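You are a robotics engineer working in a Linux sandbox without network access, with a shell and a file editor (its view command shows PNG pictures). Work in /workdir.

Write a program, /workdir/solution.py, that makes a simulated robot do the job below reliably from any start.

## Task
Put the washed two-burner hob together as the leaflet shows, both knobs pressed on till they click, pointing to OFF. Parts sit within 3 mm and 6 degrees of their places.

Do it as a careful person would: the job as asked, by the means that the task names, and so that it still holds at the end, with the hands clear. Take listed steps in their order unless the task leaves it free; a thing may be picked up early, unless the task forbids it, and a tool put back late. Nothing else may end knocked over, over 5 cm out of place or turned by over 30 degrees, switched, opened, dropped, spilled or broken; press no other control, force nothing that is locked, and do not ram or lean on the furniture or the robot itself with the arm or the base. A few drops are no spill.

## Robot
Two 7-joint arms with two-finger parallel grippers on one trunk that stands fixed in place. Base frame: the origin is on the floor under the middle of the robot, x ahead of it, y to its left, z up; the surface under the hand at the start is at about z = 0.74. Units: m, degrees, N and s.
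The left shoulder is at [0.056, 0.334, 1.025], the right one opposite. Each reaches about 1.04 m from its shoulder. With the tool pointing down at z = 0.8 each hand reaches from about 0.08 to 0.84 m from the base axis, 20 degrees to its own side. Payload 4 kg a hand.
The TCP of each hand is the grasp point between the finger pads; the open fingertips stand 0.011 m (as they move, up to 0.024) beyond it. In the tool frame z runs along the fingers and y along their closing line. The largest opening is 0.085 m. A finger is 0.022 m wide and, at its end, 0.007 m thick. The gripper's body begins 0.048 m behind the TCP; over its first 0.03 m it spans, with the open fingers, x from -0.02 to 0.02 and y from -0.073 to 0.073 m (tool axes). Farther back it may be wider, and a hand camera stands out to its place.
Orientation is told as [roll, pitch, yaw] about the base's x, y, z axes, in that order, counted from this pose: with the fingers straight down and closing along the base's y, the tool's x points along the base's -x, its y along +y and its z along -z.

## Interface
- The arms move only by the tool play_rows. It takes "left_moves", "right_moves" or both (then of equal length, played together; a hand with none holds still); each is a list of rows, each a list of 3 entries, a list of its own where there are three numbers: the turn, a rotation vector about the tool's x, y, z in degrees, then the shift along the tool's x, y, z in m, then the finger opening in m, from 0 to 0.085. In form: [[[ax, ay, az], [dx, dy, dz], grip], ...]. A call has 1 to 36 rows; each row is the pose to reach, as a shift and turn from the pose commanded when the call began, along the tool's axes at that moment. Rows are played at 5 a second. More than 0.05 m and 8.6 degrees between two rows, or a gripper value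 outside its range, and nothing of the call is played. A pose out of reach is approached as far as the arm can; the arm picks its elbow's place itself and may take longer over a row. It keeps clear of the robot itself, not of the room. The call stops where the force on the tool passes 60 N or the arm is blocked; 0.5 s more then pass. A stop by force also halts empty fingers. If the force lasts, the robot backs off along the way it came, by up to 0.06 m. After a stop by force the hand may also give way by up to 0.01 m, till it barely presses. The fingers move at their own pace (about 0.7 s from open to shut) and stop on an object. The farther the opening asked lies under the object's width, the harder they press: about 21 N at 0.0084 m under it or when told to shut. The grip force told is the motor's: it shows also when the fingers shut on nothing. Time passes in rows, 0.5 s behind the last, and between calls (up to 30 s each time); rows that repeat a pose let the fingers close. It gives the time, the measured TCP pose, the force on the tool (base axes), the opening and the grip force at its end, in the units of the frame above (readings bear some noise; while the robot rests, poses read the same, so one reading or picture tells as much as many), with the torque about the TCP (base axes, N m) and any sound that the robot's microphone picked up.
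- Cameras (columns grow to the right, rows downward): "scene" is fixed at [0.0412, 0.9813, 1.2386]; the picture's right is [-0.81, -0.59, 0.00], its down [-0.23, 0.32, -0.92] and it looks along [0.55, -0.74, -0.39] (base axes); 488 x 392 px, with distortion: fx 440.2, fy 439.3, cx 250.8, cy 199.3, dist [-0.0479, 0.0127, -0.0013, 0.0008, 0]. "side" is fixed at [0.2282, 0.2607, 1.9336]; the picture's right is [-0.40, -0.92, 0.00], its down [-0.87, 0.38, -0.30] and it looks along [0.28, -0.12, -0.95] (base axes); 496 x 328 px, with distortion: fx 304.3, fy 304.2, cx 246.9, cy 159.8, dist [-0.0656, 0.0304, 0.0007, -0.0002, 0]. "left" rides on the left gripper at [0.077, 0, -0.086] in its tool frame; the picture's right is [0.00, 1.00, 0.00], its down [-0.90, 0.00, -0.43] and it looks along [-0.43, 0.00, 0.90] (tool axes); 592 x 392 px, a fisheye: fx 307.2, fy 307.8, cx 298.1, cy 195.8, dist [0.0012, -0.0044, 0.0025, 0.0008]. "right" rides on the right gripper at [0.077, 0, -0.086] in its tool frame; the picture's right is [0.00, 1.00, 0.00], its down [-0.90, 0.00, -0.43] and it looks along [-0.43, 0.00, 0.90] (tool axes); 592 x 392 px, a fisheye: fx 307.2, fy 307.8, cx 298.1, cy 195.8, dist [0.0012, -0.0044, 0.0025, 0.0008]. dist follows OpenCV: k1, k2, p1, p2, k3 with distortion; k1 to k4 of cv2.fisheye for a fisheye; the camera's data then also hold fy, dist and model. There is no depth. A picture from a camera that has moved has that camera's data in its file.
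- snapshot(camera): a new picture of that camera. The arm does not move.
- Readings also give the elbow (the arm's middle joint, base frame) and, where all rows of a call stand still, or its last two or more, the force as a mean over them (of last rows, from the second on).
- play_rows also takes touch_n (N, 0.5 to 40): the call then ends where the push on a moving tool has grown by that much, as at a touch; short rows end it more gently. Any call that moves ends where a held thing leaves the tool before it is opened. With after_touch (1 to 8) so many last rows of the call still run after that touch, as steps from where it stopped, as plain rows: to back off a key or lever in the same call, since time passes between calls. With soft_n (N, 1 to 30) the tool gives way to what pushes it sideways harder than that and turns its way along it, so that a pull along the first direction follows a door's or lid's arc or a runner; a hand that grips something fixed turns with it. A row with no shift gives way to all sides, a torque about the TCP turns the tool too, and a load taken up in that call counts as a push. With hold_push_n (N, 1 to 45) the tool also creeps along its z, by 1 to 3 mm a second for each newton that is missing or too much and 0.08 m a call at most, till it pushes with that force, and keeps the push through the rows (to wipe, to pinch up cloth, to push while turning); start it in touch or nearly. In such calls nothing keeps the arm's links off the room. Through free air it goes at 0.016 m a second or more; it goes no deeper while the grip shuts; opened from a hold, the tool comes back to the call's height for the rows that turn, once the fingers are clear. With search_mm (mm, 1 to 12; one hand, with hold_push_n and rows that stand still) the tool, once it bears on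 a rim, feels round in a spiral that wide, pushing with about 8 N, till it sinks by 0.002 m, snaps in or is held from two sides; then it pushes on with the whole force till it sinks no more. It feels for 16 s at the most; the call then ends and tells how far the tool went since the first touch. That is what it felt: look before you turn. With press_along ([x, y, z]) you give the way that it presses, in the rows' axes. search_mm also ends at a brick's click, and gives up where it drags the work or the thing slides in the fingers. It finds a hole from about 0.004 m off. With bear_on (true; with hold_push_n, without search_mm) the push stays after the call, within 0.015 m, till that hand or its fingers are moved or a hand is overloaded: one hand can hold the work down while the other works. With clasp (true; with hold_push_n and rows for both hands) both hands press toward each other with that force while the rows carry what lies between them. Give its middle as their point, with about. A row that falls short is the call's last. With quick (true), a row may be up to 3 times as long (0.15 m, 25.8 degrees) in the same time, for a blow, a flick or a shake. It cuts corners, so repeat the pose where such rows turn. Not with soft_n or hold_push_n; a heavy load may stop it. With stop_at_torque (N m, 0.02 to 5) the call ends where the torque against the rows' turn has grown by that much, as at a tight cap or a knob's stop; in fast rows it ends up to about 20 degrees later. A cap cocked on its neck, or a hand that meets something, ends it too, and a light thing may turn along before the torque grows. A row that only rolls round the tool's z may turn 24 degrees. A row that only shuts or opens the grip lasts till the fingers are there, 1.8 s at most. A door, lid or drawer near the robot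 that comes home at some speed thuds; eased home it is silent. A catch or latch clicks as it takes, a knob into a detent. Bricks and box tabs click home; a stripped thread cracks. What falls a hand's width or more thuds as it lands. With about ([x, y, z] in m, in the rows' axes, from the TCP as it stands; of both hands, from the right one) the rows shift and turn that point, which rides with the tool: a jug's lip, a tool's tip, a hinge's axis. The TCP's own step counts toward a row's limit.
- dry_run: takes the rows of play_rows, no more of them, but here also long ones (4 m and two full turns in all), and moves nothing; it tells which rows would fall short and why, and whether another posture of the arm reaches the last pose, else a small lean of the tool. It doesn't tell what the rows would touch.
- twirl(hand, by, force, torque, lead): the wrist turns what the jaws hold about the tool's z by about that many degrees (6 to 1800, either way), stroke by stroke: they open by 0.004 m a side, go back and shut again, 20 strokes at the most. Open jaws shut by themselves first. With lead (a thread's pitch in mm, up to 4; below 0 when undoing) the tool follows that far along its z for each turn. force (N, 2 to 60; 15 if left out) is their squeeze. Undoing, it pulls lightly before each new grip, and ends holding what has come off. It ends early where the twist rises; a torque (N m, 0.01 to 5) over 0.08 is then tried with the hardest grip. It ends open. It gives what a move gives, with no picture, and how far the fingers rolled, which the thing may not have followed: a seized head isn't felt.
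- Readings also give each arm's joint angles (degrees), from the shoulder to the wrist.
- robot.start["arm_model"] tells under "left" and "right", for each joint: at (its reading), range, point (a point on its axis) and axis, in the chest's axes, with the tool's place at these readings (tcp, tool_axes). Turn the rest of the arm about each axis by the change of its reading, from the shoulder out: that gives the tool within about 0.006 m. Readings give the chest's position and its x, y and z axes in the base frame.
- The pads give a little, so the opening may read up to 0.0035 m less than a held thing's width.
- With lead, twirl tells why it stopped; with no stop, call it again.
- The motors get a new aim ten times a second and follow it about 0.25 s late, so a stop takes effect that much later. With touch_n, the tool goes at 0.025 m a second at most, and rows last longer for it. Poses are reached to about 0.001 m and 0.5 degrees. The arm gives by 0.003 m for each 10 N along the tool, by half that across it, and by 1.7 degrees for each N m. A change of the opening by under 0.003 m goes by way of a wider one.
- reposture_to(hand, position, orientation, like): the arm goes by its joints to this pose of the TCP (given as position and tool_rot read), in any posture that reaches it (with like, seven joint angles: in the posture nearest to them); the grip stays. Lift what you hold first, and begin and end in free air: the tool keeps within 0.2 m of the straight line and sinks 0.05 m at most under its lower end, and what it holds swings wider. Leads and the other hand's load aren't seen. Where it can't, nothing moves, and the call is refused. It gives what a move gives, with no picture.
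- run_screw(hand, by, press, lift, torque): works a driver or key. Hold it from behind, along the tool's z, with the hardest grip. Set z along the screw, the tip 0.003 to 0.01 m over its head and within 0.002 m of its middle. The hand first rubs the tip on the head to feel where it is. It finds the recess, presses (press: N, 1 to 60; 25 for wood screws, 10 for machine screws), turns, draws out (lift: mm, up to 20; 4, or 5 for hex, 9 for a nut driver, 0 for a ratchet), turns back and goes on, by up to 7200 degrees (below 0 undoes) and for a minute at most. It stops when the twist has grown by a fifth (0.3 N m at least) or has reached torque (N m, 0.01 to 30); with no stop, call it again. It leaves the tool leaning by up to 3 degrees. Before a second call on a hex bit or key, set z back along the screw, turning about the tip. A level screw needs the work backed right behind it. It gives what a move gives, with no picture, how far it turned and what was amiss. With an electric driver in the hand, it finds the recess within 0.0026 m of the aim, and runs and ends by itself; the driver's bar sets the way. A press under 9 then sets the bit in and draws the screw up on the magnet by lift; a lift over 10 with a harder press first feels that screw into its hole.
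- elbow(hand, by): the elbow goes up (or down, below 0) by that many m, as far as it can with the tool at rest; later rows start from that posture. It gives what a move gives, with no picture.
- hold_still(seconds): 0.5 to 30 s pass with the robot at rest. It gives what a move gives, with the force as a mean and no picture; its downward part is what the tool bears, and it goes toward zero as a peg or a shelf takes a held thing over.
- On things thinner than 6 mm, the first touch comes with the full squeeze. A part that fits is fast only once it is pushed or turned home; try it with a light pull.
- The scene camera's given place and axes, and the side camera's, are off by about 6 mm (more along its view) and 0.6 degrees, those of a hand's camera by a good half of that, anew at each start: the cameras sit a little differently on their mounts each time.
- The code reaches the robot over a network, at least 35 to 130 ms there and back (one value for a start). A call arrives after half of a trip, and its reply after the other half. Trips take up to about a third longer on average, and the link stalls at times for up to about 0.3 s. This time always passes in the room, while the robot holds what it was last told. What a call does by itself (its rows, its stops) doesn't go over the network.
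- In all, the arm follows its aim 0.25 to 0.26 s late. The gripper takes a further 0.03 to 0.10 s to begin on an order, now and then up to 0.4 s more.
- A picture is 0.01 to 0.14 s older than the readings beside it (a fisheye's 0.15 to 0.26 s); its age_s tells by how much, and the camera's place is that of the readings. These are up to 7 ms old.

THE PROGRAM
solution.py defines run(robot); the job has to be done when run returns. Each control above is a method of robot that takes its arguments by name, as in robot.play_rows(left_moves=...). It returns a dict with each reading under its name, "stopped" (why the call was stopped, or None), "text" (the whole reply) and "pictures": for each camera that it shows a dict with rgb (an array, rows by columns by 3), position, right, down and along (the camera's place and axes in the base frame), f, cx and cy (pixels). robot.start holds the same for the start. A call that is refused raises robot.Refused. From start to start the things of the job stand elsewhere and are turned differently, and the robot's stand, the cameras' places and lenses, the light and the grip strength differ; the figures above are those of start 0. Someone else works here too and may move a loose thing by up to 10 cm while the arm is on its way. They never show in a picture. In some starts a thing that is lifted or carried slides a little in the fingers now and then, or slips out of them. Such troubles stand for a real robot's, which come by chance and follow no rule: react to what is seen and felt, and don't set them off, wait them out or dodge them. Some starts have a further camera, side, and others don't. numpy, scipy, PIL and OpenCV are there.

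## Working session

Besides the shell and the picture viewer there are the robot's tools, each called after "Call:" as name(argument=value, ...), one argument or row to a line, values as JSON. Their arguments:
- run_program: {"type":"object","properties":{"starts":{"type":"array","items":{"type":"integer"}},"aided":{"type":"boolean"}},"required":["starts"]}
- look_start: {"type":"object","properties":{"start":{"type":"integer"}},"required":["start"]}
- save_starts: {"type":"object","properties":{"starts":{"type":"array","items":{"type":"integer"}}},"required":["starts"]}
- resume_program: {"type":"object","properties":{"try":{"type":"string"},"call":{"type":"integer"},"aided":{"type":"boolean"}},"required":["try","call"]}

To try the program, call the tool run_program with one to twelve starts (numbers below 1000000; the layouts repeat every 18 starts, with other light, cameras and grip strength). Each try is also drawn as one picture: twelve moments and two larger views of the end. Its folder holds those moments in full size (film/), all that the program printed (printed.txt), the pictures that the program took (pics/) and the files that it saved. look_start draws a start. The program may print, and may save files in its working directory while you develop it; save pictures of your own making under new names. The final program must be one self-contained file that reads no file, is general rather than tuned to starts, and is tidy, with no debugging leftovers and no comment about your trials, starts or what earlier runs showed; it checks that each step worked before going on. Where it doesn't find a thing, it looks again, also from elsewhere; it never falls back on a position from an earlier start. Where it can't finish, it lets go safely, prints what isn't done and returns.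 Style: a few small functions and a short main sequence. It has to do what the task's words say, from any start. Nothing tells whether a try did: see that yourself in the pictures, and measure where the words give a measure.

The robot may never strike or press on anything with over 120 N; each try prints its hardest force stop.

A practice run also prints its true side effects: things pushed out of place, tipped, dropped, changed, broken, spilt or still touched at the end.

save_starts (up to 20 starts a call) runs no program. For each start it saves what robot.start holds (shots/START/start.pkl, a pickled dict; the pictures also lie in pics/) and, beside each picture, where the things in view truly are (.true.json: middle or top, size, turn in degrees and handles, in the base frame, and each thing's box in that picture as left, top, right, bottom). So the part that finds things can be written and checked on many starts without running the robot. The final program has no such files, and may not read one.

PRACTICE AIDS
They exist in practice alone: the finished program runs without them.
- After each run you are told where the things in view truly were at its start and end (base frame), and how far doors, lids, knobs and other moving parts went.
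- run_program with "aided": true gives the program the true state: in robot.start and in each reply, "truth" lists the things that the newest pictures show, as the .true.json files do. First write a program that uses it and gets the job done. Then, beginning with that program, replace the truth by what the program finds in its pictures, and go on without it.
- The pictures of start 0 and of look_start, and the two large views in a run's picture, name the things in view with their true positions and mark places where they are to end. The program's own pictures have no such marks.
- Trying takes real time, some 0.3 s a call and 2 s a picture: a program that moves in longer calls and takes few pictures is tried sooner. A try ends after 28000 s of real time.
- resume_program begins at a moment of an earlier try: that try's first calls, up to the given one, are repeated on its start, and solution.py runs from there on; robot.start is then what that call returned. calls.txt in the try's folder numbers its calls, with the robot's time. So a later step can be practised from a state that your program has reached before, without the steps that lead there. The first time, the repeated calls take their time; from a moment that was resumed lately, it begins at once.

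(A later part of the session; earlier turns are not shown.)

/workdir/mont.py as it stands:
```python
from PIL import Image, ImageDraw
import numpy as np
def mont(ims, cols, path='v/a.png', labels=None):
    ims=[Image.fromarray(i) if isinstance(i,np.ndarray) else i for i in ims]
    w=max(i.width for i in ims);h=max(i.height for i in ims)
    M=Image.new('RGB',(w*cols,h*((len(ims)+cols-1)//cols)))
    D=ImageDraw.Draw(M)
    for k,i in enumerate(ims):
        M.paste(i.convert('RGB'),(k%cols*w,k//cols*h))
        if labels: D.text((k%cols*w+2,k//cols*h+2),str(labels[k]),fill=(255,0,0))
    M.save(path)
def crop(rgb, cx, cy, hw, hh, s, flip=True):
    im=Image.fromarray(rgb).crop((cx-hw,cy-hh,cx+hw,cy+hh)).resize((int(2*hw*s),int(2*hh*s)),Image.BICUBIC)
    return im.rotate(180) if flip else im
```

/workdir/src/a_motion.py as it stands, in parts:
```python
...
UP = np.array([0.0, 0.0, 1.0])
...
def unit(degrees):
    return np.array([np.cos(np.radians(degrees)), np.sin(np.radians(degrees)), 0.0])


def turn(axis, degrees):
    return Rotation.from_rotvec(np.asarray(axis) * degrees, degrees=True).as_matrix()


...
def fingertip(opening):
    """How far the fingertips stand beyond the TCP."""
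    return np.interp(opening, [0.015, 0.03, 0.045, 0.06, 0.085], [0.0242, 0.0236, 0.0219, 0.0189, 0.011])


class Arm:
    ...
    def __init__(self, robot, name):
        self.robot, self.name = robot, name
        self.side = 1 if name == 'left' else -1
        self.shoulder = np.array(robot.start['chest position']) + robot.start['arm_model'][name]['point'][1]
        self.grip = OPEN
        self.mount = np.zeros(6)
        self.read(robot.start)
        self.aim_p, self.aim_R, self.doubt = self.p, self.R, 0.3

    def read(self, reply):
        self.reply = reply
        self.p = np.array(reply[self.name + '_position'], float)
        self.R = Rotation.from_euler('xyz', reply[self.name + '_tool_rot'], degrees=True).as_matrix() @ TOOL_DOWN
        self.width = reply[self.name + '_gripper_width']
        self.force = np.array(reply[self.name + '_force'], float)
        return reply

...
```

View /workdir/v/a.png

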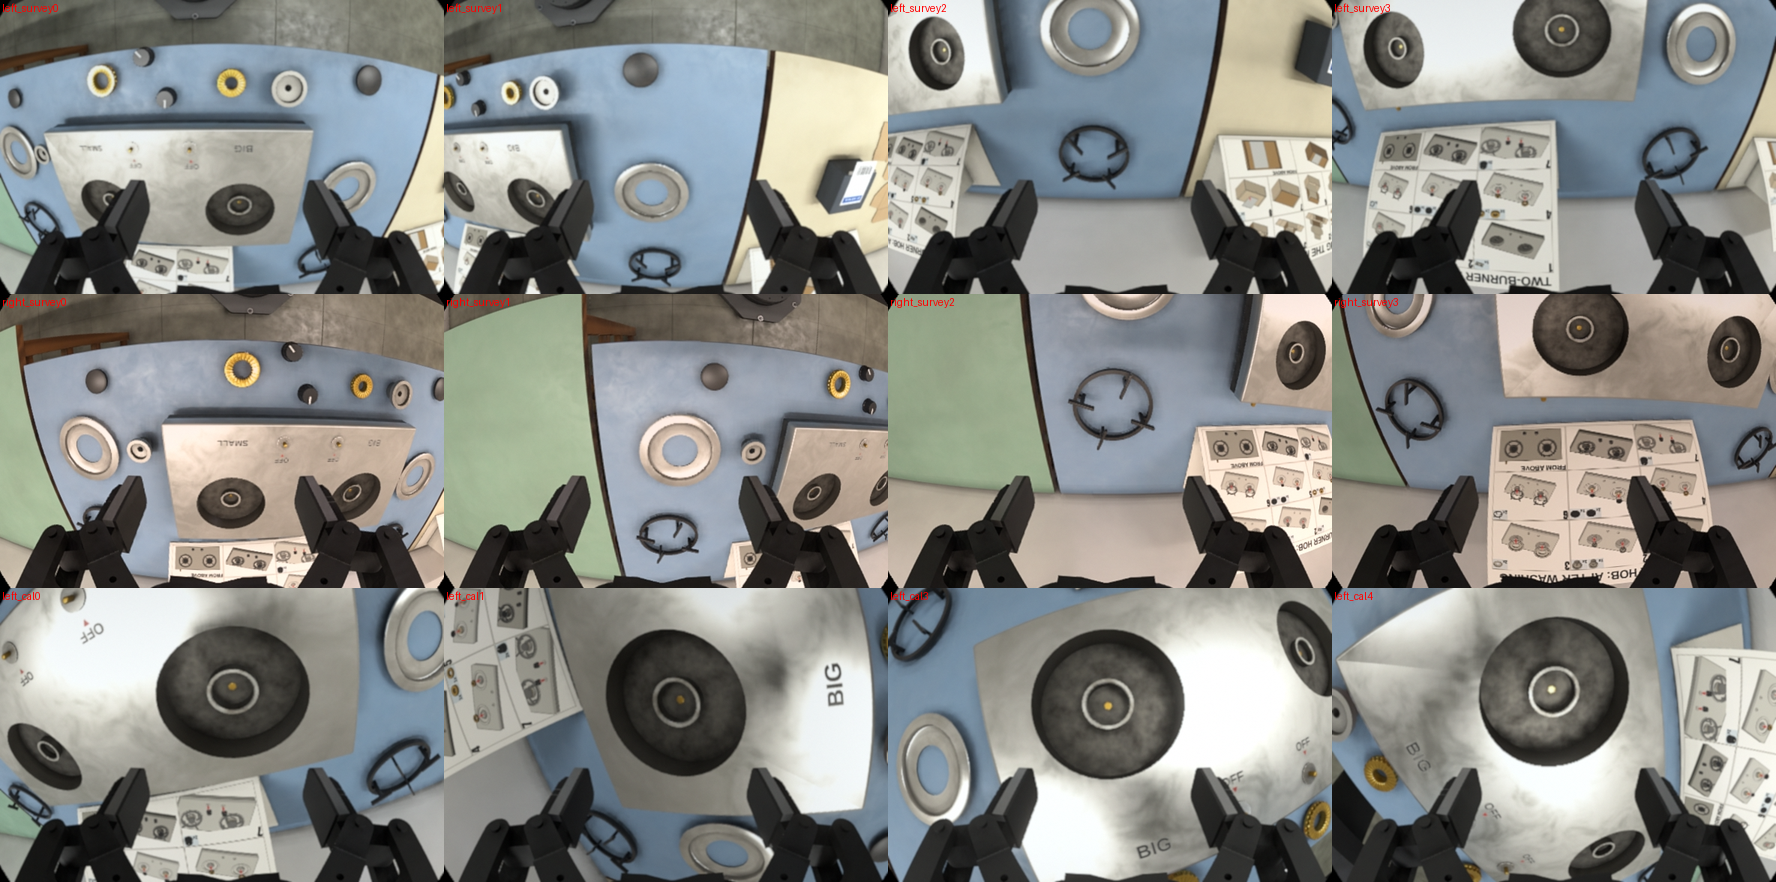

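```bash
cd /workdir; cat > src/b_view.py <<'E'


class View:
    """A hand camera's picture, with the camera's place corrected by the calibrated mount."""

    def __init__(self, shot, mount):
        self.shot = shot
        self.rgb = shot['rgb'].astype(np.float32)
        self.set_mount(mount)
        self.clear = self.clear_of_hand()

    def set_mount(self, mount):
        axes = np.array([self.shot[k] for k in ('right', 'down', 'along')], float).T
        self.eye = np.asarray(self.shot['position'], float) + axes @ mount[:3]
        self.axes = axes @ turn(mount[3:], 1.0)

    def project(self, points):
        x, y, z = np.moveaxis((points - self.eye) @ self.axes, -1, 0)
        r = np.hypot(x, y) + 1e-12
        angle = np.arctan2(r, z)
        scale = angle * np.polyval([*self.shot['dist'][::-1], 1.0], angle ** 2) / r
        return np.stack([self.shot['f'] * x * scale + self.shot['cx'],
                         self.shot['fy'] * y * scale + self.shot['cy']], -1)

    def clear_of_hand(self):
        """A mask of the pixels that the gripper does not cover."""
        half, tip = self.shot['width'] / 2, fingertip(self.shot['width'])
        links = [[(0.0115, half, half + 0.008, tip), (0.0115, half, half + 0.008, tip - 0.04)],
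                 [(0.008, half, half + 0.015, tip - 0.005), (0.008, half, half + 0.015, tip - 0.04)],
                 [(0.014, half, half + 0.018, tip - 0.036), (0.02, half - 0.003, half + 0.035, tip - 0.048),
                  (0.02, 0.008, 0.078, -0.085)],
                 [(0.018, 0.0, 0.03, -0.046), (0.038, 0.0, 0.04, -0.09)]]
        mask = np.ones(self.rgb.shape[:2], np.uint8)
        for link in links:
            for side in (-1, 1):
                corners = np.array([[x, side * y, z] for dx, y0, y1, z in link
                                    for x in (-dx, dx) for y in np.linspace(y0, y1, 4)])
                outline = self.project(self.shot['tcp'] + corners @ self.shot['R'].T)
                cv2.fillConvexPoly(mask, cv2.convexHull(np.round(outline).astype(np.int32)), 0)
        rows, columns = np.indices(mask.shape)
        mask[np.hypot(columns - self.shot['cx'], rows - self.shot['cy']) > 1.05 * self.shot['f']] = 0
        return cv2.erode(mask, np.ones((7, 7), np.uint8), borderValue=0)

    def sees(self, pixels):
        return map_coordinates(self.clear, [pixels[..., 1], pixels[..., 0]], order=0) > 0

    def colours(self, pixels):
        return np.stack([map_coordinates(self.rgb[..., k], [pixels[..., 1], pixels[..., 0]], order=1, mode='nearest')
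                         for k in range(3)], -1)

    def from_above(self, origin, z, shape, cell):
        """The level plane at height z as a map whose rows go along x and columns along y, and where it is seen."""
        grid = np.moveaxis(np.indices(shape), 0, -1) * cell + origin[:2]
        pixels = self.project(np.dstack([grid, np.full(shape, z)])).astype(np.float32)
        return cv2.remap(self.rgb, pixels, None, cv2.INTER_LINEAR), cv2.remap(self.clear, pixels, None, cv2.INTER_NEAREST)


def circle(radius, z, facing=0, inward=False, step=0):
    """Edge samples in mm: point, normal, the side they show from (1 near, -1 far, 0 all), brightness step outward."""
    count = int(np.clip(radius * 2.5, 48, 120))
    out = np.array([unit(a) for a in np.arange(count) * 360 / count])
    return np.hstack([(radius * out + z * UP) / 1000, -out if inward else out, np.tile([facing, step], (count, 1))])


def band(radius, low, high, inward=False, step=0):
    """The outline of a round wall: its lower edge on the near side, its upper edge on the far side."""
    return np.vstack([circle(radius, low, 1, inward, step), circle(radius, high, -1, inward, step)])


def placed(edges, centre, R):
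    """Edge samples of a shape, carried to a pose."""
    return np.hstack([centre + edges[:, :3] @ R.T, edges[:, 3:6] @ R.T, edges[:, 6:]])


def edge_profiles(view, edges, span, spacing=0.5):
    """For the samples in sight: index, pixel, the picture's normal, and how edge-like it is along that normal."""
    points, normals = edges[:, :3], edges[:, 3:6]
    pixels = view.project(points)
    sight = view.eye - points
    facing = np.sum(normals * sight, 1) / np.linalg.norm(sight, axis=1)
    index = np.flatnonzero((edges[:, 6] * facing >= 0) & view.sees(pixels))
    points, normals, pixels = points[index], normals[index], pixels[index]
    along = view.project(points + 1e-4 * np.cross(UP, normals)) - pixels
    across = along[:, ::-1] * [1, -1] / np.linalg.norm(along, axis=1, keepdims=True)
    across *= np.sign(np.sum(across * (view.project(points + 1e-4 * normals) - pixels), 1, keepdims=True))
    offsets = np.arange(-span - 2, span + 2 + spacing / 2, spacing)
    probes = pixels[:, None] + offsets[:, None] * across[:, None]
    colours = view.colours(probes)
    slope = gaussian_filter1d(colours, 0.7 / spacing, axis=1, order=1) / spacing
    strength = np.linalg.norm(slope, axis=2) * view.sees(probes)
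    strength[slope.sum(2) * edges[index, 7:8] < 0] = 0
    margin = int(2 / spacing)
    return index, pixels, across, offsets[margin:-margin], strength[:, margin:-margin]


def match_edges(view, edges, span):
    """The picture's edge next to each sample: index, pixel and normal, and how many samples were in sight."""
    index, pixels, across, offsets, strength = edge_profiles(view, edges, span)
    peaks = (strength[:, 1:-1] >= strength[:, :-2]) & (strength[:, 1:-1] > strength[:, 2:]) & (strength[:, 1:-1] > 2.0)
    merit = peaks * np.sqrt(strength[:, 1:-1]) * np.exp(-(offsets[1:-1] / span) ** 2)
    rows = np.flatnonzero(merit.max(1, initial=0) > 0)
    best = merit[rows].argmax(1) + 1
    before, peak, after = (strength[rows, best + k] for k in (-1, 0, 1))
    offset = offsets[best] + 0.25 * (before - after) / (before - 2 * peak + after)
    return index[rows], pixels[rows] + offset[:, None] * across[rows], across[rows], len(index)


def fit(views, model, guess, spread, spans=(5, 3, 2, 1.5)):
    """Fit model(x), which gives edge samples, to the pictures. Gives x and the share of samples that lie on an edge."""
    guess, spread = np.asarray(guess, float), np.asarray(spread, float)
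    x = np.zeros(len(guess))

    def misses(x, matches):
        edges = model(guess + x * spread)
        return np.concatenate([np.sum((view.project(edges[index, :3]) - pixels) * across, 1)
                               for view, (index, pixels, across, _) in zip(views, matches)])

    def residuals(x, matches, scale):
        miss = misses(x, matches)
        return np.concatenate([np.sign(miss) * scale * np.sqrt(np.log1p((miss / scale) ** 2)), 0.7 * x])

    for span in spans:
        edges = model(guess + x * spread)
        matches = [match_edges(view, edges, span) for view in views]
        x = least_squares(residuals, x, args=(matches, span / 4), method='lm', max_nfev=12 * (len(x) + 1),
                          xtol=1e-4, ftol=1e-4).x
    on_edge = np.sum(np.abs(misses(x, matches)) < 0.8)
    return guess + x * spread, on_edge / max(sum(match[3] for match in matches), 0.15 * len(edges))
E
cat > dev.py <<'E'
import glob, pickle, sys
from mont import *
src=''.join(open(f).read() for f in sorted(glob.glob('/workdir/src/*.py')))
exec(compile(src,'src','exec'))
np.set_printoptions(precision=2, suppress=True, linewidth=200)
def datasets():
    return {f.split('/')[1]:pickle.load(open(f,'rb')) for f in sorted(glob.glob('runs/*/data.pkl'))}
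def overlay(view, edges, s=3, pad=15, gamma=1.0, mask=False):
    index,pix,_,_,_=edge_profiles(view,edges,2)
    allp=view.project(edges[:,:3])
    lo=np.maximum(np.floor(allp.min(0))-pad,0).astype(int); hi=np.minimum(np.ceil(allp.max(0))+pad,view.rgb.shape[1::-1]).astype(int)
    im=(255*(view.rgb/255)**gamma).astype(np.uint8)
    if mask: im[view.clear==0]=im[view.clear==0]//2+np.array([0,80,0],np.uint8)
    im=im[lo[1]:hi[1],lo[0]:hi[0]]
    if s>20: s=s/max(im.shape)
    im=cv2.resize(im,None,fx=s,fy=s,interpolation=cv2.INTER_CUBIC)
    for p in pix:
        q=((p-lo+0.5)*s-0.5).round().astype(int); cv2.circle(im,tuple(q),1,(255,0,0),-1)
    return im
E
cat > /tmp/cal.py <<'E'
exec(open('/workdir/dev.py').read())
import time
res={}
for nm,d in datasets().items():
    hob=np.array([t for t in d['truth'] if 'two' in t['name']][0]['centre'])
    for arm,side in (('left',1),('right',-1)):
        views=[View(d[k],np.zeros(6)) for k in d if k.startswith(arm+'_cal')]
        if len(views)<4: continue
        t0=time.time()
        def model(x):
            for v in views: v.set_mount(x[:6])
            return placed(np.vstack([circle(65,0,step=1),circle(20,0,step=-1),circle(20,0,step=1)]),x[6:9],np.eye(3))*1
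        A,B,C=circle(65,0,step=1),circle(20,0,step=-1),circle(20,0,step=1)
        def sized(e,r,z):
            e=e.copy(); e[:,:3]=e[:,3:6]*r/1000+UP*z/1000; return e
        def model(x,ring=True):
            for v in views: v.set_mount(x[:6])
            return placed(np.vstack([sized(A,x[9],0)]+([sized(B,x[10],x[12]),sized(C,x[11],x[12])] if ring else [])),x[6:9],np.eye(3))
        g=np.array([0,0,0,0,0,0,hob[0]+0.018,hob[1]+side*0.13,0.806,65,23 if side>0 else 19.5,20 if side>0 else 16,-18])
        sp=[.004]*3+[.5]*3+[.01]*3+[1,2,2,2]
        x,q=fit(views,lambda x:model(x,False),g,sp,(14,8,4))
        x,q=fit(views,model,x,sp,(3,2,1.5))
        e=model(x); ms=[match_edges(v,e,1.5) for v in views]
        rms=[np.std(np.sum((v.project(e[m[0],:3])-m[1])*m[2],1)) for v,m in zip(views,ms)]
        print(nm,arm,x[:3]*1000,x[3:6],(x[6:9]-[*hob[:2],0])*1000,x[9:],round(q,2),np.array(rms),round(time.time()-t0,1))
        res[nm,arm]=x
pickle.dump(res,open('cal.pkl','wb'))
E
python3 /tmp/cal.py
```

```text
008_start0 left [ 2.88  0.13 -0.58] [-0.24 -0.01 -0.09] [ 21.61 134.53 804.89] [ 66.72  23.81  20.37 -18.3 ] 0.95 [0.28 0.32 0.29 0.23 0.25] 0.3
008_start0 right [2.27 1.54 3.87] [-0.32 -0.02  0.5 ] [  19.75 -135.13  806.44] [ 65.1   19.39  15.87 -18.12] 0.97 [0.33 0.28 0.27 0.19 0.28] 0.3
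008_start15 left [ 1.16 -3.14 -3.71] [-0.5  -0.01 -0.15] [ 20.55 135.3  805.32] [ 65.69  23.47  20.06 -18.04] 0.95 [0.38 0.32 0.22 0.22 0.24] 0.2
008_start15 right [ 0.38 -2.19 -1.27] [ 0.1   0.07 -0.25] [  19.97 -135.65  806.44] [ 65.37  19.35  16.07 -18.01] 0.95 [0.25 0.23 0.29 0.19 0.27] 0.2
009_start13 left [4.38 0.95 2.  ] [-0.35  0.75 -0.46] [ 18.05 134.87 805.17] [ 64.77  23.07  19.84 -17.7 ] 0.95 [0.28 0.23 0.28 0.26 0.23] 0.2
009_start13 right [-1.6  -0.53 -3.15] [-0.22 -0.2  -0.11] [  19.8  -134.33  805.95] [ 64.92  19.24  15.88 -17.95] 0.97 [0.27 0.28 0.21 0.21 0.28] 0.2
009_start14 left [-1.75  2.45  0.85] [-0.27  0.11 -0.54] [ 21.1  134.56 804.76] [ 66.37  23.87  20.11 -18.23] 0.95 [0.31 0.31 0.27 0.19 0.25] 0.2
009_start14 right [ 1.32  1.05 -0.06] [ 0.01  0.3  -0.08] [  19.59 -135.7   806.75] [ 65.25  19.37  15.95 -18.07] 0.96 [0.3  0.26 0.25 0.19 0.27] 0.2
009_start4 left [ 0.51 -0.8  -2.47] [-0.35  0.56  0.11] [ 18.85 133.99 804.48] [ 66.23  23.68  20.22 -18.13] 0.96 [0.25 0.24 0.23 0.2  0.23] 0.2
009_start6 left [ 0.81 -1.86 -5.71] [ 0.27  0.27 -0.23] [ 20.03 133.59 804.67] [ 64.88  23.23  19.74 -17.88] 0.96 [0.26 0.27 0.3  0.21 0.27] 0.2
009_start6 right [1.5  0.4  2.32] [ 0.29 -0.22  0.52] [  19.53 -135.44  805.57] [ 66.23  19.74  16.12 -18.39] 0.96 [0.37 0.3  0.23 0.22 0.29] 0.2
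```

```bash
cd /workdir; cat > /tmp/cal.py <<'E'
exec(open('/workdir/dev.py').read())
import time
res={}
A,B,C=circle(65,0,step=1),circle(20,0,step=-1),circle(20,0,step=1)
def sized(e,r,z):
    e=e.copy(); e[:,:3]=e[:,3:6]*r/1000+UP*z/1000; return e
for nm,d in datasets().items():
    hob=np.array([t for t in d['truth'] if 'two' in t['name']][0]['centre'])
    for arm,side in (('left',1),('right',-1)):
        ks=[k for k in d if k.startswith(arm+'_cal') or k.startswith(arm+'_stem') or k in (arm+'_survey0',arm+'_survey3')]
        views=[View(dict(d[k]),np.zeros(6)) for k in ks]
        if len(views)<7: continue
        s0=dict(views[0].shot)
        t0=time.time()
        def model(x,ring=True):
            for v in views:
                v.set_mount(x[:6]); v.shot['f']=s0['f']*(1+x[18]/100); v.shot['fy']=s0['fy']*(1+(x[18]+x[21])/100); v.shot['cx']=s0['cx']+x[19]; v.shot['cy']=s0['cy']+x[20]
            return np.vstack([placed(np.vstack([sized(A,x[11],0)]+([sized(B,x[12+2*i],x[16]),sized(C,x[13+2*i],x[16])] if ring else [])),np.array([x[6+2*i],x[7+2*i],x[10]]),np.eye(3)) for i in range(2)])
        g=np.array([0,0,0,0,0,0,hob[0]+0.02,hob[1]+0.135,hob[0]+0.02,hob[1]-0.135,0.806,65,23.3,20,19.3,16,-18,0,0,0,0,0])
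        sp=[.004]*3+[.5]*3+[.01]*5+[1,1,1,1,1,1,1,1,3,3,0.3]
        x,q=fit(views,lambda x:model(x,False),g,sp,(12,6,4))
        x,q=fit(views,model,x,sp,(3,2,1.5))
        e=model(x); ms=[match_edges(v,e,1.5) for v in views]
        rms=[np.std(np.sum((v.project(e[m[0],:3])-m[1])*m[2],1)) for v,m in zip(views,ms)]
        print(nm,arm,x[:3]*1000,x[3:6],(x[6:11]-[*hob[:2],*hob[:2],0])*1000,x[11:17],x[18:],round(q,2),np.mean(rms).round(2),s0['f'])
        res[nm,arm]=x
E
python3 /tmp/cal.py
```

```text
008_start0 left [ 3.   -0.16  1.55] [-0.31 -0.47 -0.15] [  21.46  134.47   21.4  -135.31  805.18] [ 65.85  23.54  20.05  19.64  15.74 -18.23] [ 0.09 -2.21  0.23 -0.08] 0.96 0.3 307.2
008_start0 right [2.03 2.11 2.03] [-0.24  0.24 -0.36] [  19.9   134.33   19.81 -135.28  806.67] [ 65.73  23.71  19.2   19.61  15.89 -18.29] [-0.06  0.29 -0.04 -0.02] 0.95 0.34 307.2
008_start15 left [ 1.72 -2.84 -3.98] [-0.44 -0.3   0.08] [  20.57  135.33   20.62 -134.59  805.51] [ 65.84  23.55  20.02  19.71  15.61 -18.14] [-0.18 -0.54  0.06  0.05] 0.95 0.3 307.2
008_start15 right [ 1.11 -2.19 -2.92] [ 0.05 -0.21 -0.33] [  20.01  134.1    19.95 -135.71  806.56] [ 65.88  23.5   19.69  19.51  16.14 -18.21] [-0.03 -0.53 -0.01  0.04] 0.95 0.28 307.2
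009_start13 left [ 5.21  1.31 -0.94] [-0.26  0.41 -0.14] [  18.18  134.97   18.18 -134.93  805.14] [ 65.94  23.48  20.15  19.61  15.96 -18.11] [-0.12 -0.46 -0.58 -0.08] 0.96 0.25 307.2
009_start13 right [-0.98  0.43 -6.28] [-0.13 -0.24 -0.25] [  19.79  135.69   19.79 -134.46  806.25] [ 65.9   23.63  19.49  19.55  16.05 -18.28] [-0.06  0.51  0.18 -0.04] 0.96 0.29 307.2
009_start14 left [-0.91  2.57  3.57] [-0.09 -0.32 -0.09] [  21.08  134.55   21.27 -135.17  804.97] [ 65.62  23.66  19.78  20.    15.14 -18.13] [-0.29 -0.71 -0.43 -0.12] 0.95 0.32 307.2
009_start14 right [ 2.16  1.1  -1.58] [-0.07  0.04  0.05] [  19.44  134.04   19.56 -135.72  806.78] [ 65.75  23.7   19.52  19.54  16.02 -18.16] [-0.06 -0.08  0.16  0.05] 0.95 0.28 307.2
009_start4 left [ 0.63 -0.66 -1.61] [-0.32  0.4   0.06] [  18.7   134.02   18.68 -136.25  804.9 ] [ 65.89  23.57  20.05  19.78  15.55 -18.12] [-0.12 -0.69 -0.05  0.01] 0.95 0.28 307.2
009_start6 left [ 0.94 -0.86 -9.24] [ 0.4   0.3  -0.23] [  19.97  133.64   20.07 -136.89  805.02] [ 65.94  23.62  20.    19.85  15.65 -18.2 ] [-0.03  0.37  0.03  0.02] 0.95 0.3 307.2
009_start6 right [1.58 0.84 3.73] [ 0.53 -0.37 -0.04] [  19.27  134.82   19.47 -135.51  805.88] [ 65.82  23.89  19.22  19.66  15.92 -18.28] [-0.26 -1.12 -0.56  0.06] 0.96 0.31 307.2
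```

```bash
cd /workdir; cat > /tmp/cal.py <<'E'
exec(open('/workdir/dev.py').read())
import time
res={}
W=[np.vstack([circle(65.85,0,step=1),circle(ro,-18.15,step=-1),circle(ri,-18.15,step=1)]) for ro,ri in [(23.55,20.05),(19.55,16.0)]]
for nm,d in datasets().items():
    hob=np.array([t for t in d['truth'] if 'two' in t['name']][0]['centre'])
    for arm,side in (('left',1),('right',-1)):
        ks=[k for k in d if k.startswith(arm+'_cal') or k.startswith(arm+'_stem') or k in (arm+'_survey0',arm+'_survey3')]
        views=[View(dict(d[k]),np.zeros(6)) for k in ks]
        if len(views)<7: continue
        def model(x,n=999):
            for v in views: v.set_mount(x[:6])
            return np.vstack([placed(W[i][:n],x[6:9]+s*0.135*unit(90+x[9]),np.eye(3)) for i,s in enumerate((1,-1))])
        g=np.array([0,0,0,0,0,0,hob[0]+0.02,hob[1],0.806,0])
        sp=[.004]*3+[.5]*3+[.01]*3+[1]
        x,q=fit(views,lambda x:model(x,120),g,sp,(12,6,4))
        x,q=fit(views,model,x,sp,(3,2,1.5))
        model(x)
        print(nm,arm,x[:3]*1000,x[3:6],(x[6:9]-[*hob[:2],0])*1000,x[9].round(2),round(q,2))
        res[nm,arm]=x
        c=x[6:9]+side*0.135*unit(90+x[9]); o=[]
        for k,v in zip(ks,views):
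            if 'stem' in k: continue
            y,q=fit([v],lambda y:placed(W[side<0],y,np.eye(3)),c,[.003,.003,.003],(2,1.5))
            o.append((y-c)*1000)
        print('     ',' '.join(str(a.round(1)) for a in o))
pickle.dump(res,open('cal.pkl','wb'))
E
python3 /tmp/cal.py
```

```text
008_start0 left [ 3.06 -0.25  1.68] [-0.28 -0.06 -0.14] [ 21.45  -0.52 805.15] -0.01 0.95
      [ 0.3 -0.2  0. ] [-0.1 -0.1 -0.1] [-0.1 -0.2  0.2] [-0.3 -0.   0.1] [ 0.   0.2 -0.3] [ 0.  -0.1 -0. ] [ 0.1 -0.  -0. ]
008_start0 right [2.   1.92 1.88] [-0.27  0.2  -0.37] [ 19.97  -0.27 806.41] -0.03 0.92
      [ 0.9 -0.  -0.4] [ 0.  -0.  -0.5] [-0.1  0.1 -0. ] [-0.1 -0.   0.1] [-0.1  0.2 -0.3] [ 0.1  0.  -0.2] [-0.   0.1 -0.1]
008_start15 left [ 1.77 -2.82 -4.43] [-0.42 -0.2   0.07] [ 20.69   0.36 805.45] 0.04 0.94
      [ 0.2 -0.1 -0.5] [ 0.1 -0.1 -0.3] [-0.1 -0.1  0.3] [-0.3 -0.2  0. ] [ 0.  -0.1  0.2] [0.  0.  0.2] [ 0.   0.2 -0. ]
008_start15 right [ 1.14 -2.09 -3.05] [ 0.06 -0.12 -0.31] [ 19.99  -0.74 806.6 ] -0.03 0.94
      [-0.1 -0.2 -0. ] [ 0.1 -0.  -0.5] [-0.1  0.   0.2] [ 0.1 -0.   0.1] [0.1 0.2 0.1] [-0. -0.  0.] [-0.1 -0.1  0.4]
009_start13 left [ 5.2   1.41 -1.44] [-0.36  0.5  -0.15] [ 18.19  -0.   805.24] 0.03 0.96
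      [-0.6 -0.2  0.5] [-0.  -0.4  0.6] [-0.1 -0.1  0.2] [-0.2 -0.   0.3] [ 0.  -0.1  0.5] [0.  0.1 0.1] [ 0.1 -0.1  0.1]
009_start13 right [-1.04  0.4  -6.34] [-0.1  -0.33 -0.26] [ 19.78   0.55 806.19] 0.0 0.95
      [-0.5  0.1 -0.2] [ 0.1 -0.1  0. ] [ 0.1 -0.2 -0. ] [-0.   0.1  0. ] [0.1 0.1 0.2] [ 0.  -0.1  0.1] [-0.1 -0.1  0.4]
009_start14 left [-0.7   2.2   2.86] [-0.22 -0.24 -0.07] [ 21.37  -0.48 804.45] 0.03 0.91
      [ 1.4 -0.2 -1.8] [ 0.4  0.1 -1.2] [-0.  -0.  -0.1] [0. 0. 0.] [-0.2 -0.2 -0.2] [ 0.  -0.  -0.1] [ 0.1 -0.  -0.5]
009_start14 right [ 2.13  0.98 -1.66] [-0.06  0.06  0.05] [ 19.61  -0.73 806.58] 0.01 0.94
      [ 0.2 -0.3 -0.6] [-0.   0.1 -0.8] [-0.1  0.1  0. ] [-0.1 -0.1 -0.1] [-0.1 -0.1 -0.1] [ 0.1  0.2 -0.1] [ 0.  -0.1  0.1]
009_start4 left [ 0.67 -0.67 -1.87] [-0.33  0.52  0.07] [ 18.7   -0.99 804.91] 0.01 0.94
      [ 0.1 -0.3 -0.8] [ 0.3 -0.1 -0.9] [-0.   0.1  0.1] [-0.1 -0.1 -0. ] [0.1 0.  0.1] [-0.   0.1  0. ] [0.1 0.  0.4]
009_start6 left [ 0.9  -0.69 -9.23] [ 0.43  0.23 -0.22] [ 19.92  -1.39 805.22] 0.01 0.94
      [ 0.3 -0.4 -1.2] [ 0.1 -0.1 -0.5] [0.1 0.  0. ] [0.  0.1 0.1] [ 0.1 -0.1  0.2] [-0.1  0.2  0.1] [-0.1  0.3  0.1]
009_start6 right [1.52 1.04 3.1 ] [ 0.45 -0.15 -0.  ] [ 19.45  -0.52 805.93] -0.01 0.92
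      [ 0.7 -0.1 -1. ] [ 0.1 -0.1 -0.9] [0.2 0.2 0.1] [-0.2 -0.1  0. ] [0.1 0.1 0. ] [ 0.1 -0.   0.1] [-0.  -0.1  0. ]
```

```bash
cd /workdir; cat > /tmp/shape.py <<'E'
exec(open('/workdir/dev.py').read())
cal=pickle.load(open('cal.pkl','rb'))
def C(r0,r,z,facing=0,inward=False,step=0):
    e=circle(r0,0,facing,inward,step); e[:,:3]=e[:,:3]*r/r0+UP*z/1000; return e
def bar(half,r0,r1,z,facing):
    rows=[]
    for a in range(0,360,90):
        for s in (-1,1):
            for r in np.linspace(r0,r1,14): rows.append([*((r*unit(a)+s*half*unit(a+90)+z*UP)/1000),*(s*unit(a+90)),facing,0])
    return np.array(rows)
def ends(r,z,facing,sg):
    return np.array([[*((r*unit(a)+s*unit(a+90)+z*UP)/1000),*(sg*unit(a)),facing,0] for a in range(0,360,90) for s in (-1,0,1)])
M={
 'big burner cup':([30,37,28,23,5.5,29],lambda p:[C(30,p[0],p[1]),C(30,p[0],p[2],1),C(23,p[3],p[1]),C(5,p[4],p[5],step=1)]),
 'small burner cup':([24,37,28,17.6,5.5,29],lambda p:[C(24,p[0],p[1]),C(24,p[0],p[2],1),C(17,p[3],p[1]),C(5,p[4],p[5],step=1)]),
 'big flame crown':([30,17,6,17,17],lambda p:[C(30,p[0],p[1],-1),C(30,p[0],p[2],1),C(17,p[3],p[4],-1,True)]),
 'small flame crown':([24,17,6,11,17],lambda p:[C(24,p[0],p[1],-1),C(24,p[0],p[2],1),C(12,p[3],p[4],-1,True)]),
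 'big burner disc':([30,11,5],lambda p:[C(30,p[0],p[1],-1),C(30,p[0],p[2],1)]),
 'small burner disc':([24,11,5],lambda p:[C(24,p[0],p[1],-1),C(24,p[0],p[2],1)]),
 'control knob':([15.3,22,17,0.5],lambda p:[C(15,p[0],p[1],-1),C(17,p[2],p[3],1)]),
 'spill dish':([78,9,34,1.5,62.3,13],lambda p:[C(78,p[0],p[1]),C(34,p[2],p[3]),C(62,p[4],p[5])]),
 'pot rest':([73,6,13,66,2.5,46,40,33,73],lambda p:[C(73,p[0],p[1],1),C(73,p[0],p[2],-1),C(66,p[3],p[1],1,True),C(66,p[3],p[2],-1,True),bar(p[4],36,62,p[5],-1),bar(p[4],36,62,p[6],1),ends(p[7],p[5],-1,-1),ends(p[7],p[6],1,-1),ends(p[8],p[5],-1,1),ends(p[8],p[6],1,1)]),
}
out={k:[] for k in M}; ims={}
for nm,d in datasets().items():
    for k in d:
        if k=='truth' or 'thing' not in d[k] or not k.endswith('_0') or k[:-1]+'1' not in d: continue
        arm=d[k]['arm']
        if (nm,arm) not in cal: continue
        x=cal[nm,arm]; t=d[k]['thing']; views=[View(d[q],x[:6]) for q in (k,k[:-1]+'1')]
        p0,f=M[t['name']]; tz=x[8]-0.066
        g=[*t['centre'][:2],t['yaw']+45,*p0]
        model=lambda y:placed(np.vstack(f(y[3:])),np.array([y[0],y[1],tz]),turn(UP,y[2]))
        y,q=fit(views,model,g,[.002,.002,1]+[0.01]*len(p0),(5,3))
        y,q=fit(views,model,y,[.002,.002,1]+[1.5]*len(p0),(3,2,1.5))
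        out[t['name']].append([*((y[:2]-t['centre'][:2])*1000),*y[3:],q,arm=='left'])
        if t['name'] not in ims or nm.endswith('14'): ims[t['name']]=overlay(views[1],model(y),s=400,gamma=0.7)
for k,v in out.items():
    v=np.array(v); print(k,len(v)); print('   mean',np.median(v,0)); print('   sd  ',v.std(0))
mont(list(ims.values()),5)
E
python3 /tmp/shape.py
```

```text
big burner cup 6
   mean [ 0.43 -0.65 30.02 36.97 26.88 23.32  5.76 27.22  0.88  1.  ]
   sd   [0.97 0.73 0.06 0.28 3.26 0.08 0.07 0.36 0.01 0.  ]
small burner cup 5
   mean [-0.21 -0.26 24.04 36.65 27.37 17.42  5.8  27.14  0.89  0.  ]
   sd   [0.34 0.62 0.05 0.12 4.02 0.06 0.05 0.18 0.02 0.  ]
big flame crown 5
   mean [-0.4  -0.33 29.32 16.56  3.68 16.4  16.68  0.8   0.  ]
   sd   [0.53 0.36 0.05 0.26 0.58 0.1  0.43 0.03 0.4 ]
small flame crown 6
   mean [ 0.21 -0.34 23.42 16.27  4.38 11.5  16.75  0.86  1.  ]
   sd   [1.02 0.57 0.17 0.84 0.46 0.23 0.49 0.04 0.  ]
big burner disc 6
   mean [ 0.44 -0.36 30.08 11.51  5.82  0.98  1.  ]
   sd   [1.32 0.73 0.04 0.28 0.41 0.01 0.  ]
small burner disc 5
   mean [-0.06 -0.13 23.98 11.79  5.25  0.95  0.  ]
   sd   [0.39 0.49 0.07 0.34 0.18 0.02 0.  ]
control knob 11
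   mean [-0.04 -0.38 15.91 20.19 17.82  0.62  0.89  1.  ]
   sd   [1.32 0.67 0.12 0.38 0.08 0.27 0.03 0.39]
spill dish 11
   mean [-0.09 -0.12 77.8  12.28 34.56  0.49 62.65 10.94  0.89  1.  ]
   sd   [0.93 0.5  0.09 0.34 0.19 1.81 0.1  0.37 0.03 0.5 ]
pot rest 8
   mean [-0.53 -0.39 72.95  8.35 17.9  65.85  2.42 45.38 37.95 34.2  73.09  0.85  0.5 ]
   sd   [0.88 0.5  0.08 0.28 0.31 0.1  0.07 0.41 0.31 0.1  0.6  0.03 0.5 ]
```

View /workdir/v/a.png

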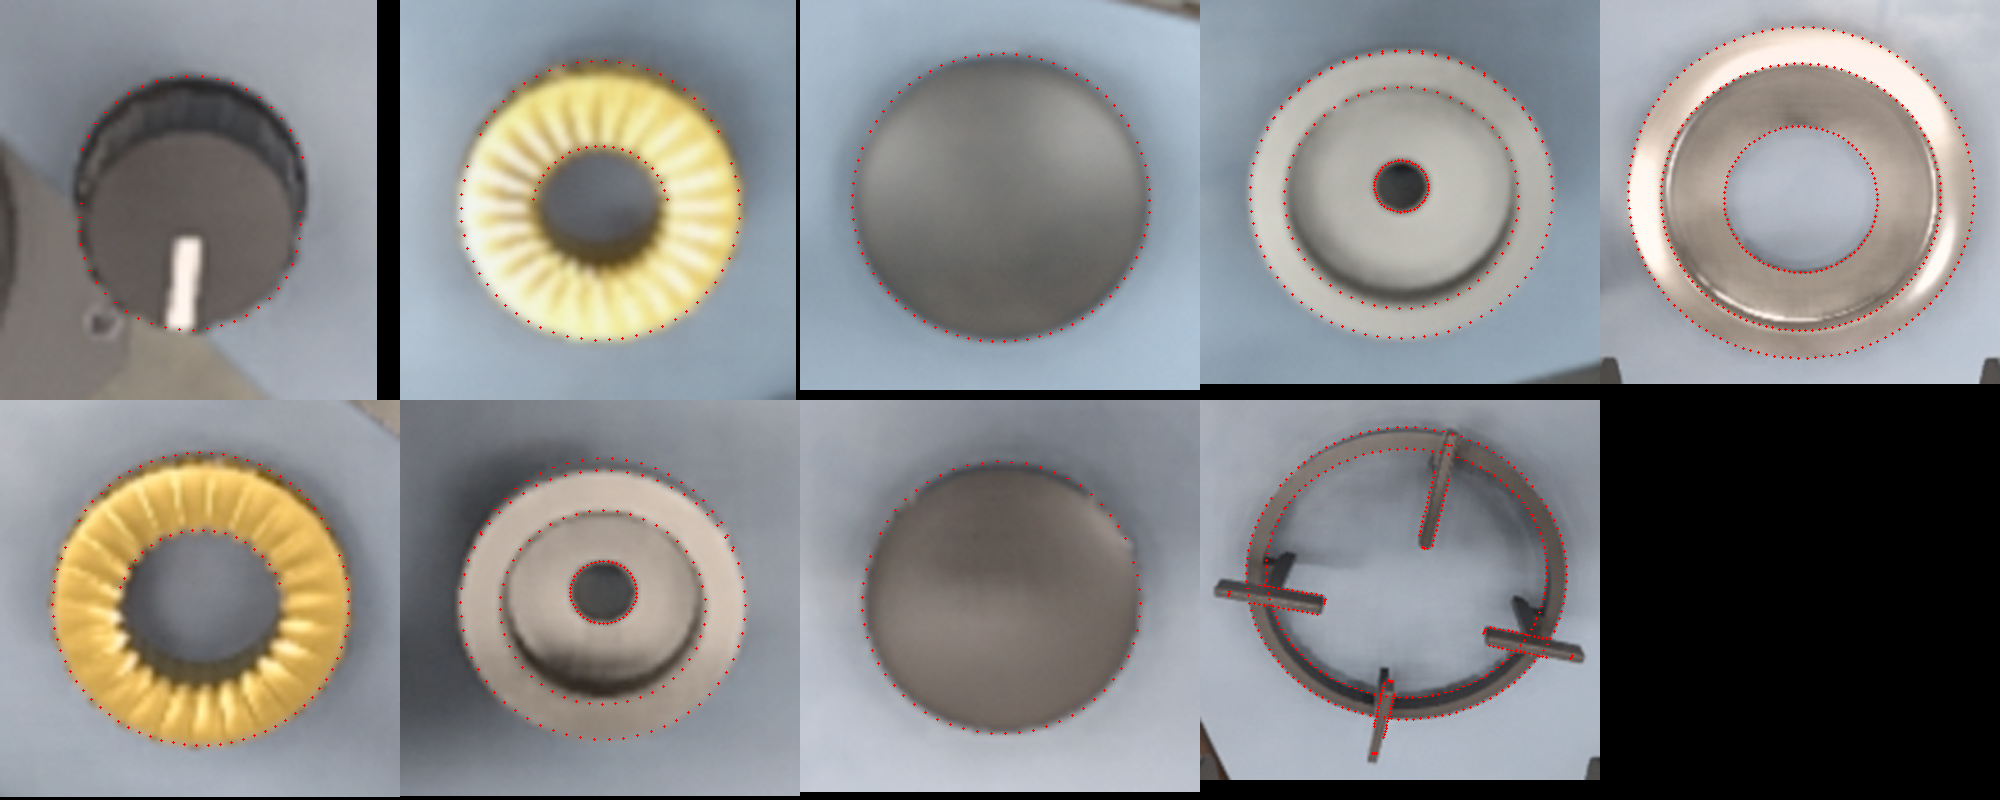

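```bash
cd /workdir; cat > /tmp/stem.py <<'E'
exec(open('/workdir/dev.py').read())
cal=pickle.load(open('cal.pkl','rb'))
def C(r0,r,z,facing=0,inward=False,step=0):
    e=circle(r0,0,facing,inward,step); e[:,:3]=e[:,:3]*r/r0+UP*z/1000; return e
ims=[]
for nm,d in datasets().items():
    for arm,side in (('left',1),('right',-1)):
        if (nm,arm) not in cal: continue
        x=cal[nm,arm]; views=[View(d[f'{arm}_stem{k}'],x[:6]) for k in range(3)]
        R=turn(UP,x[9])
        model=lambda y:placed(np.vstack([C(3,y[2],y[3],-1),C(3,y[2],y[4],1),C(13,y[5],y[6],-1),C(13,y[5],y[7],1)]),x[6:9]+R@np.array([y[0],y[1],0])/1000,R)
        g=[-133,side*50,3.2,12,1.5,13,1.5,0]
        best=max((fit(views,model,np.array(g)+[a,b,0,0,0,0,0,0],[2,2]+[.01]*6,(4,3,2)) for a in (-3,0,3) for b in (-3,0,3)),key=lambda r:r[1])
        y,q=fit(views,model,best[0],[1]*8,(2,1.5,1.5))
        print(nm,arm,y,round(q,2))
        ims+= [overlay(v,model(y),s=250,pad=22) for v in views[:1]]
mont(ims,6)
E
python3 /tmp/stem.py
```

```text
008_start0 left [-135.04   50.25    2.94   11.73    1.18   13.      1.95    0.34] 0.43
008_start0 right [-135.49  -48.07    3.45   12.26    1.57   13.05    2.11    0.53] 0.37
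008_start15 left [-135.32   49.97    3.55   10.97    1.02   13.21    2.07    0.07] 0.49
008_start15 right [-135.31  -49.33    3.2    11.59    1.3    13.19    2.09    0.29] 0.42
009_start13 left [-135.88   45.68    3.11   12.71    0.98   12.99    2.55    0.25] 0.47
009_start13 right [-133.89  -50.15    2.8    11.48    2.29   12.      2.19    0.49] 0.78
009_start14 left [-135.01   49.73    2.91   11.44    0.6    12.93    1.84   -0.1 ] 0.41
009_start14 right [-135.59  -49.71    3.23   11.43    0.12   13.03    2.48   -0.06] 0.4
009_start4 left [-134.96   50.32    3.47   11.73    1.4    12.78    2.35   -0.16] 0.47
009_start6 left [-129.73   47.13    2.89   12.97    1.38   12.81    0.87    0.17] 0.44
009_start6 right [-137.12  -46.99    3.27   11.23    1.5    12.73    1.83    0.12] 0.36
```

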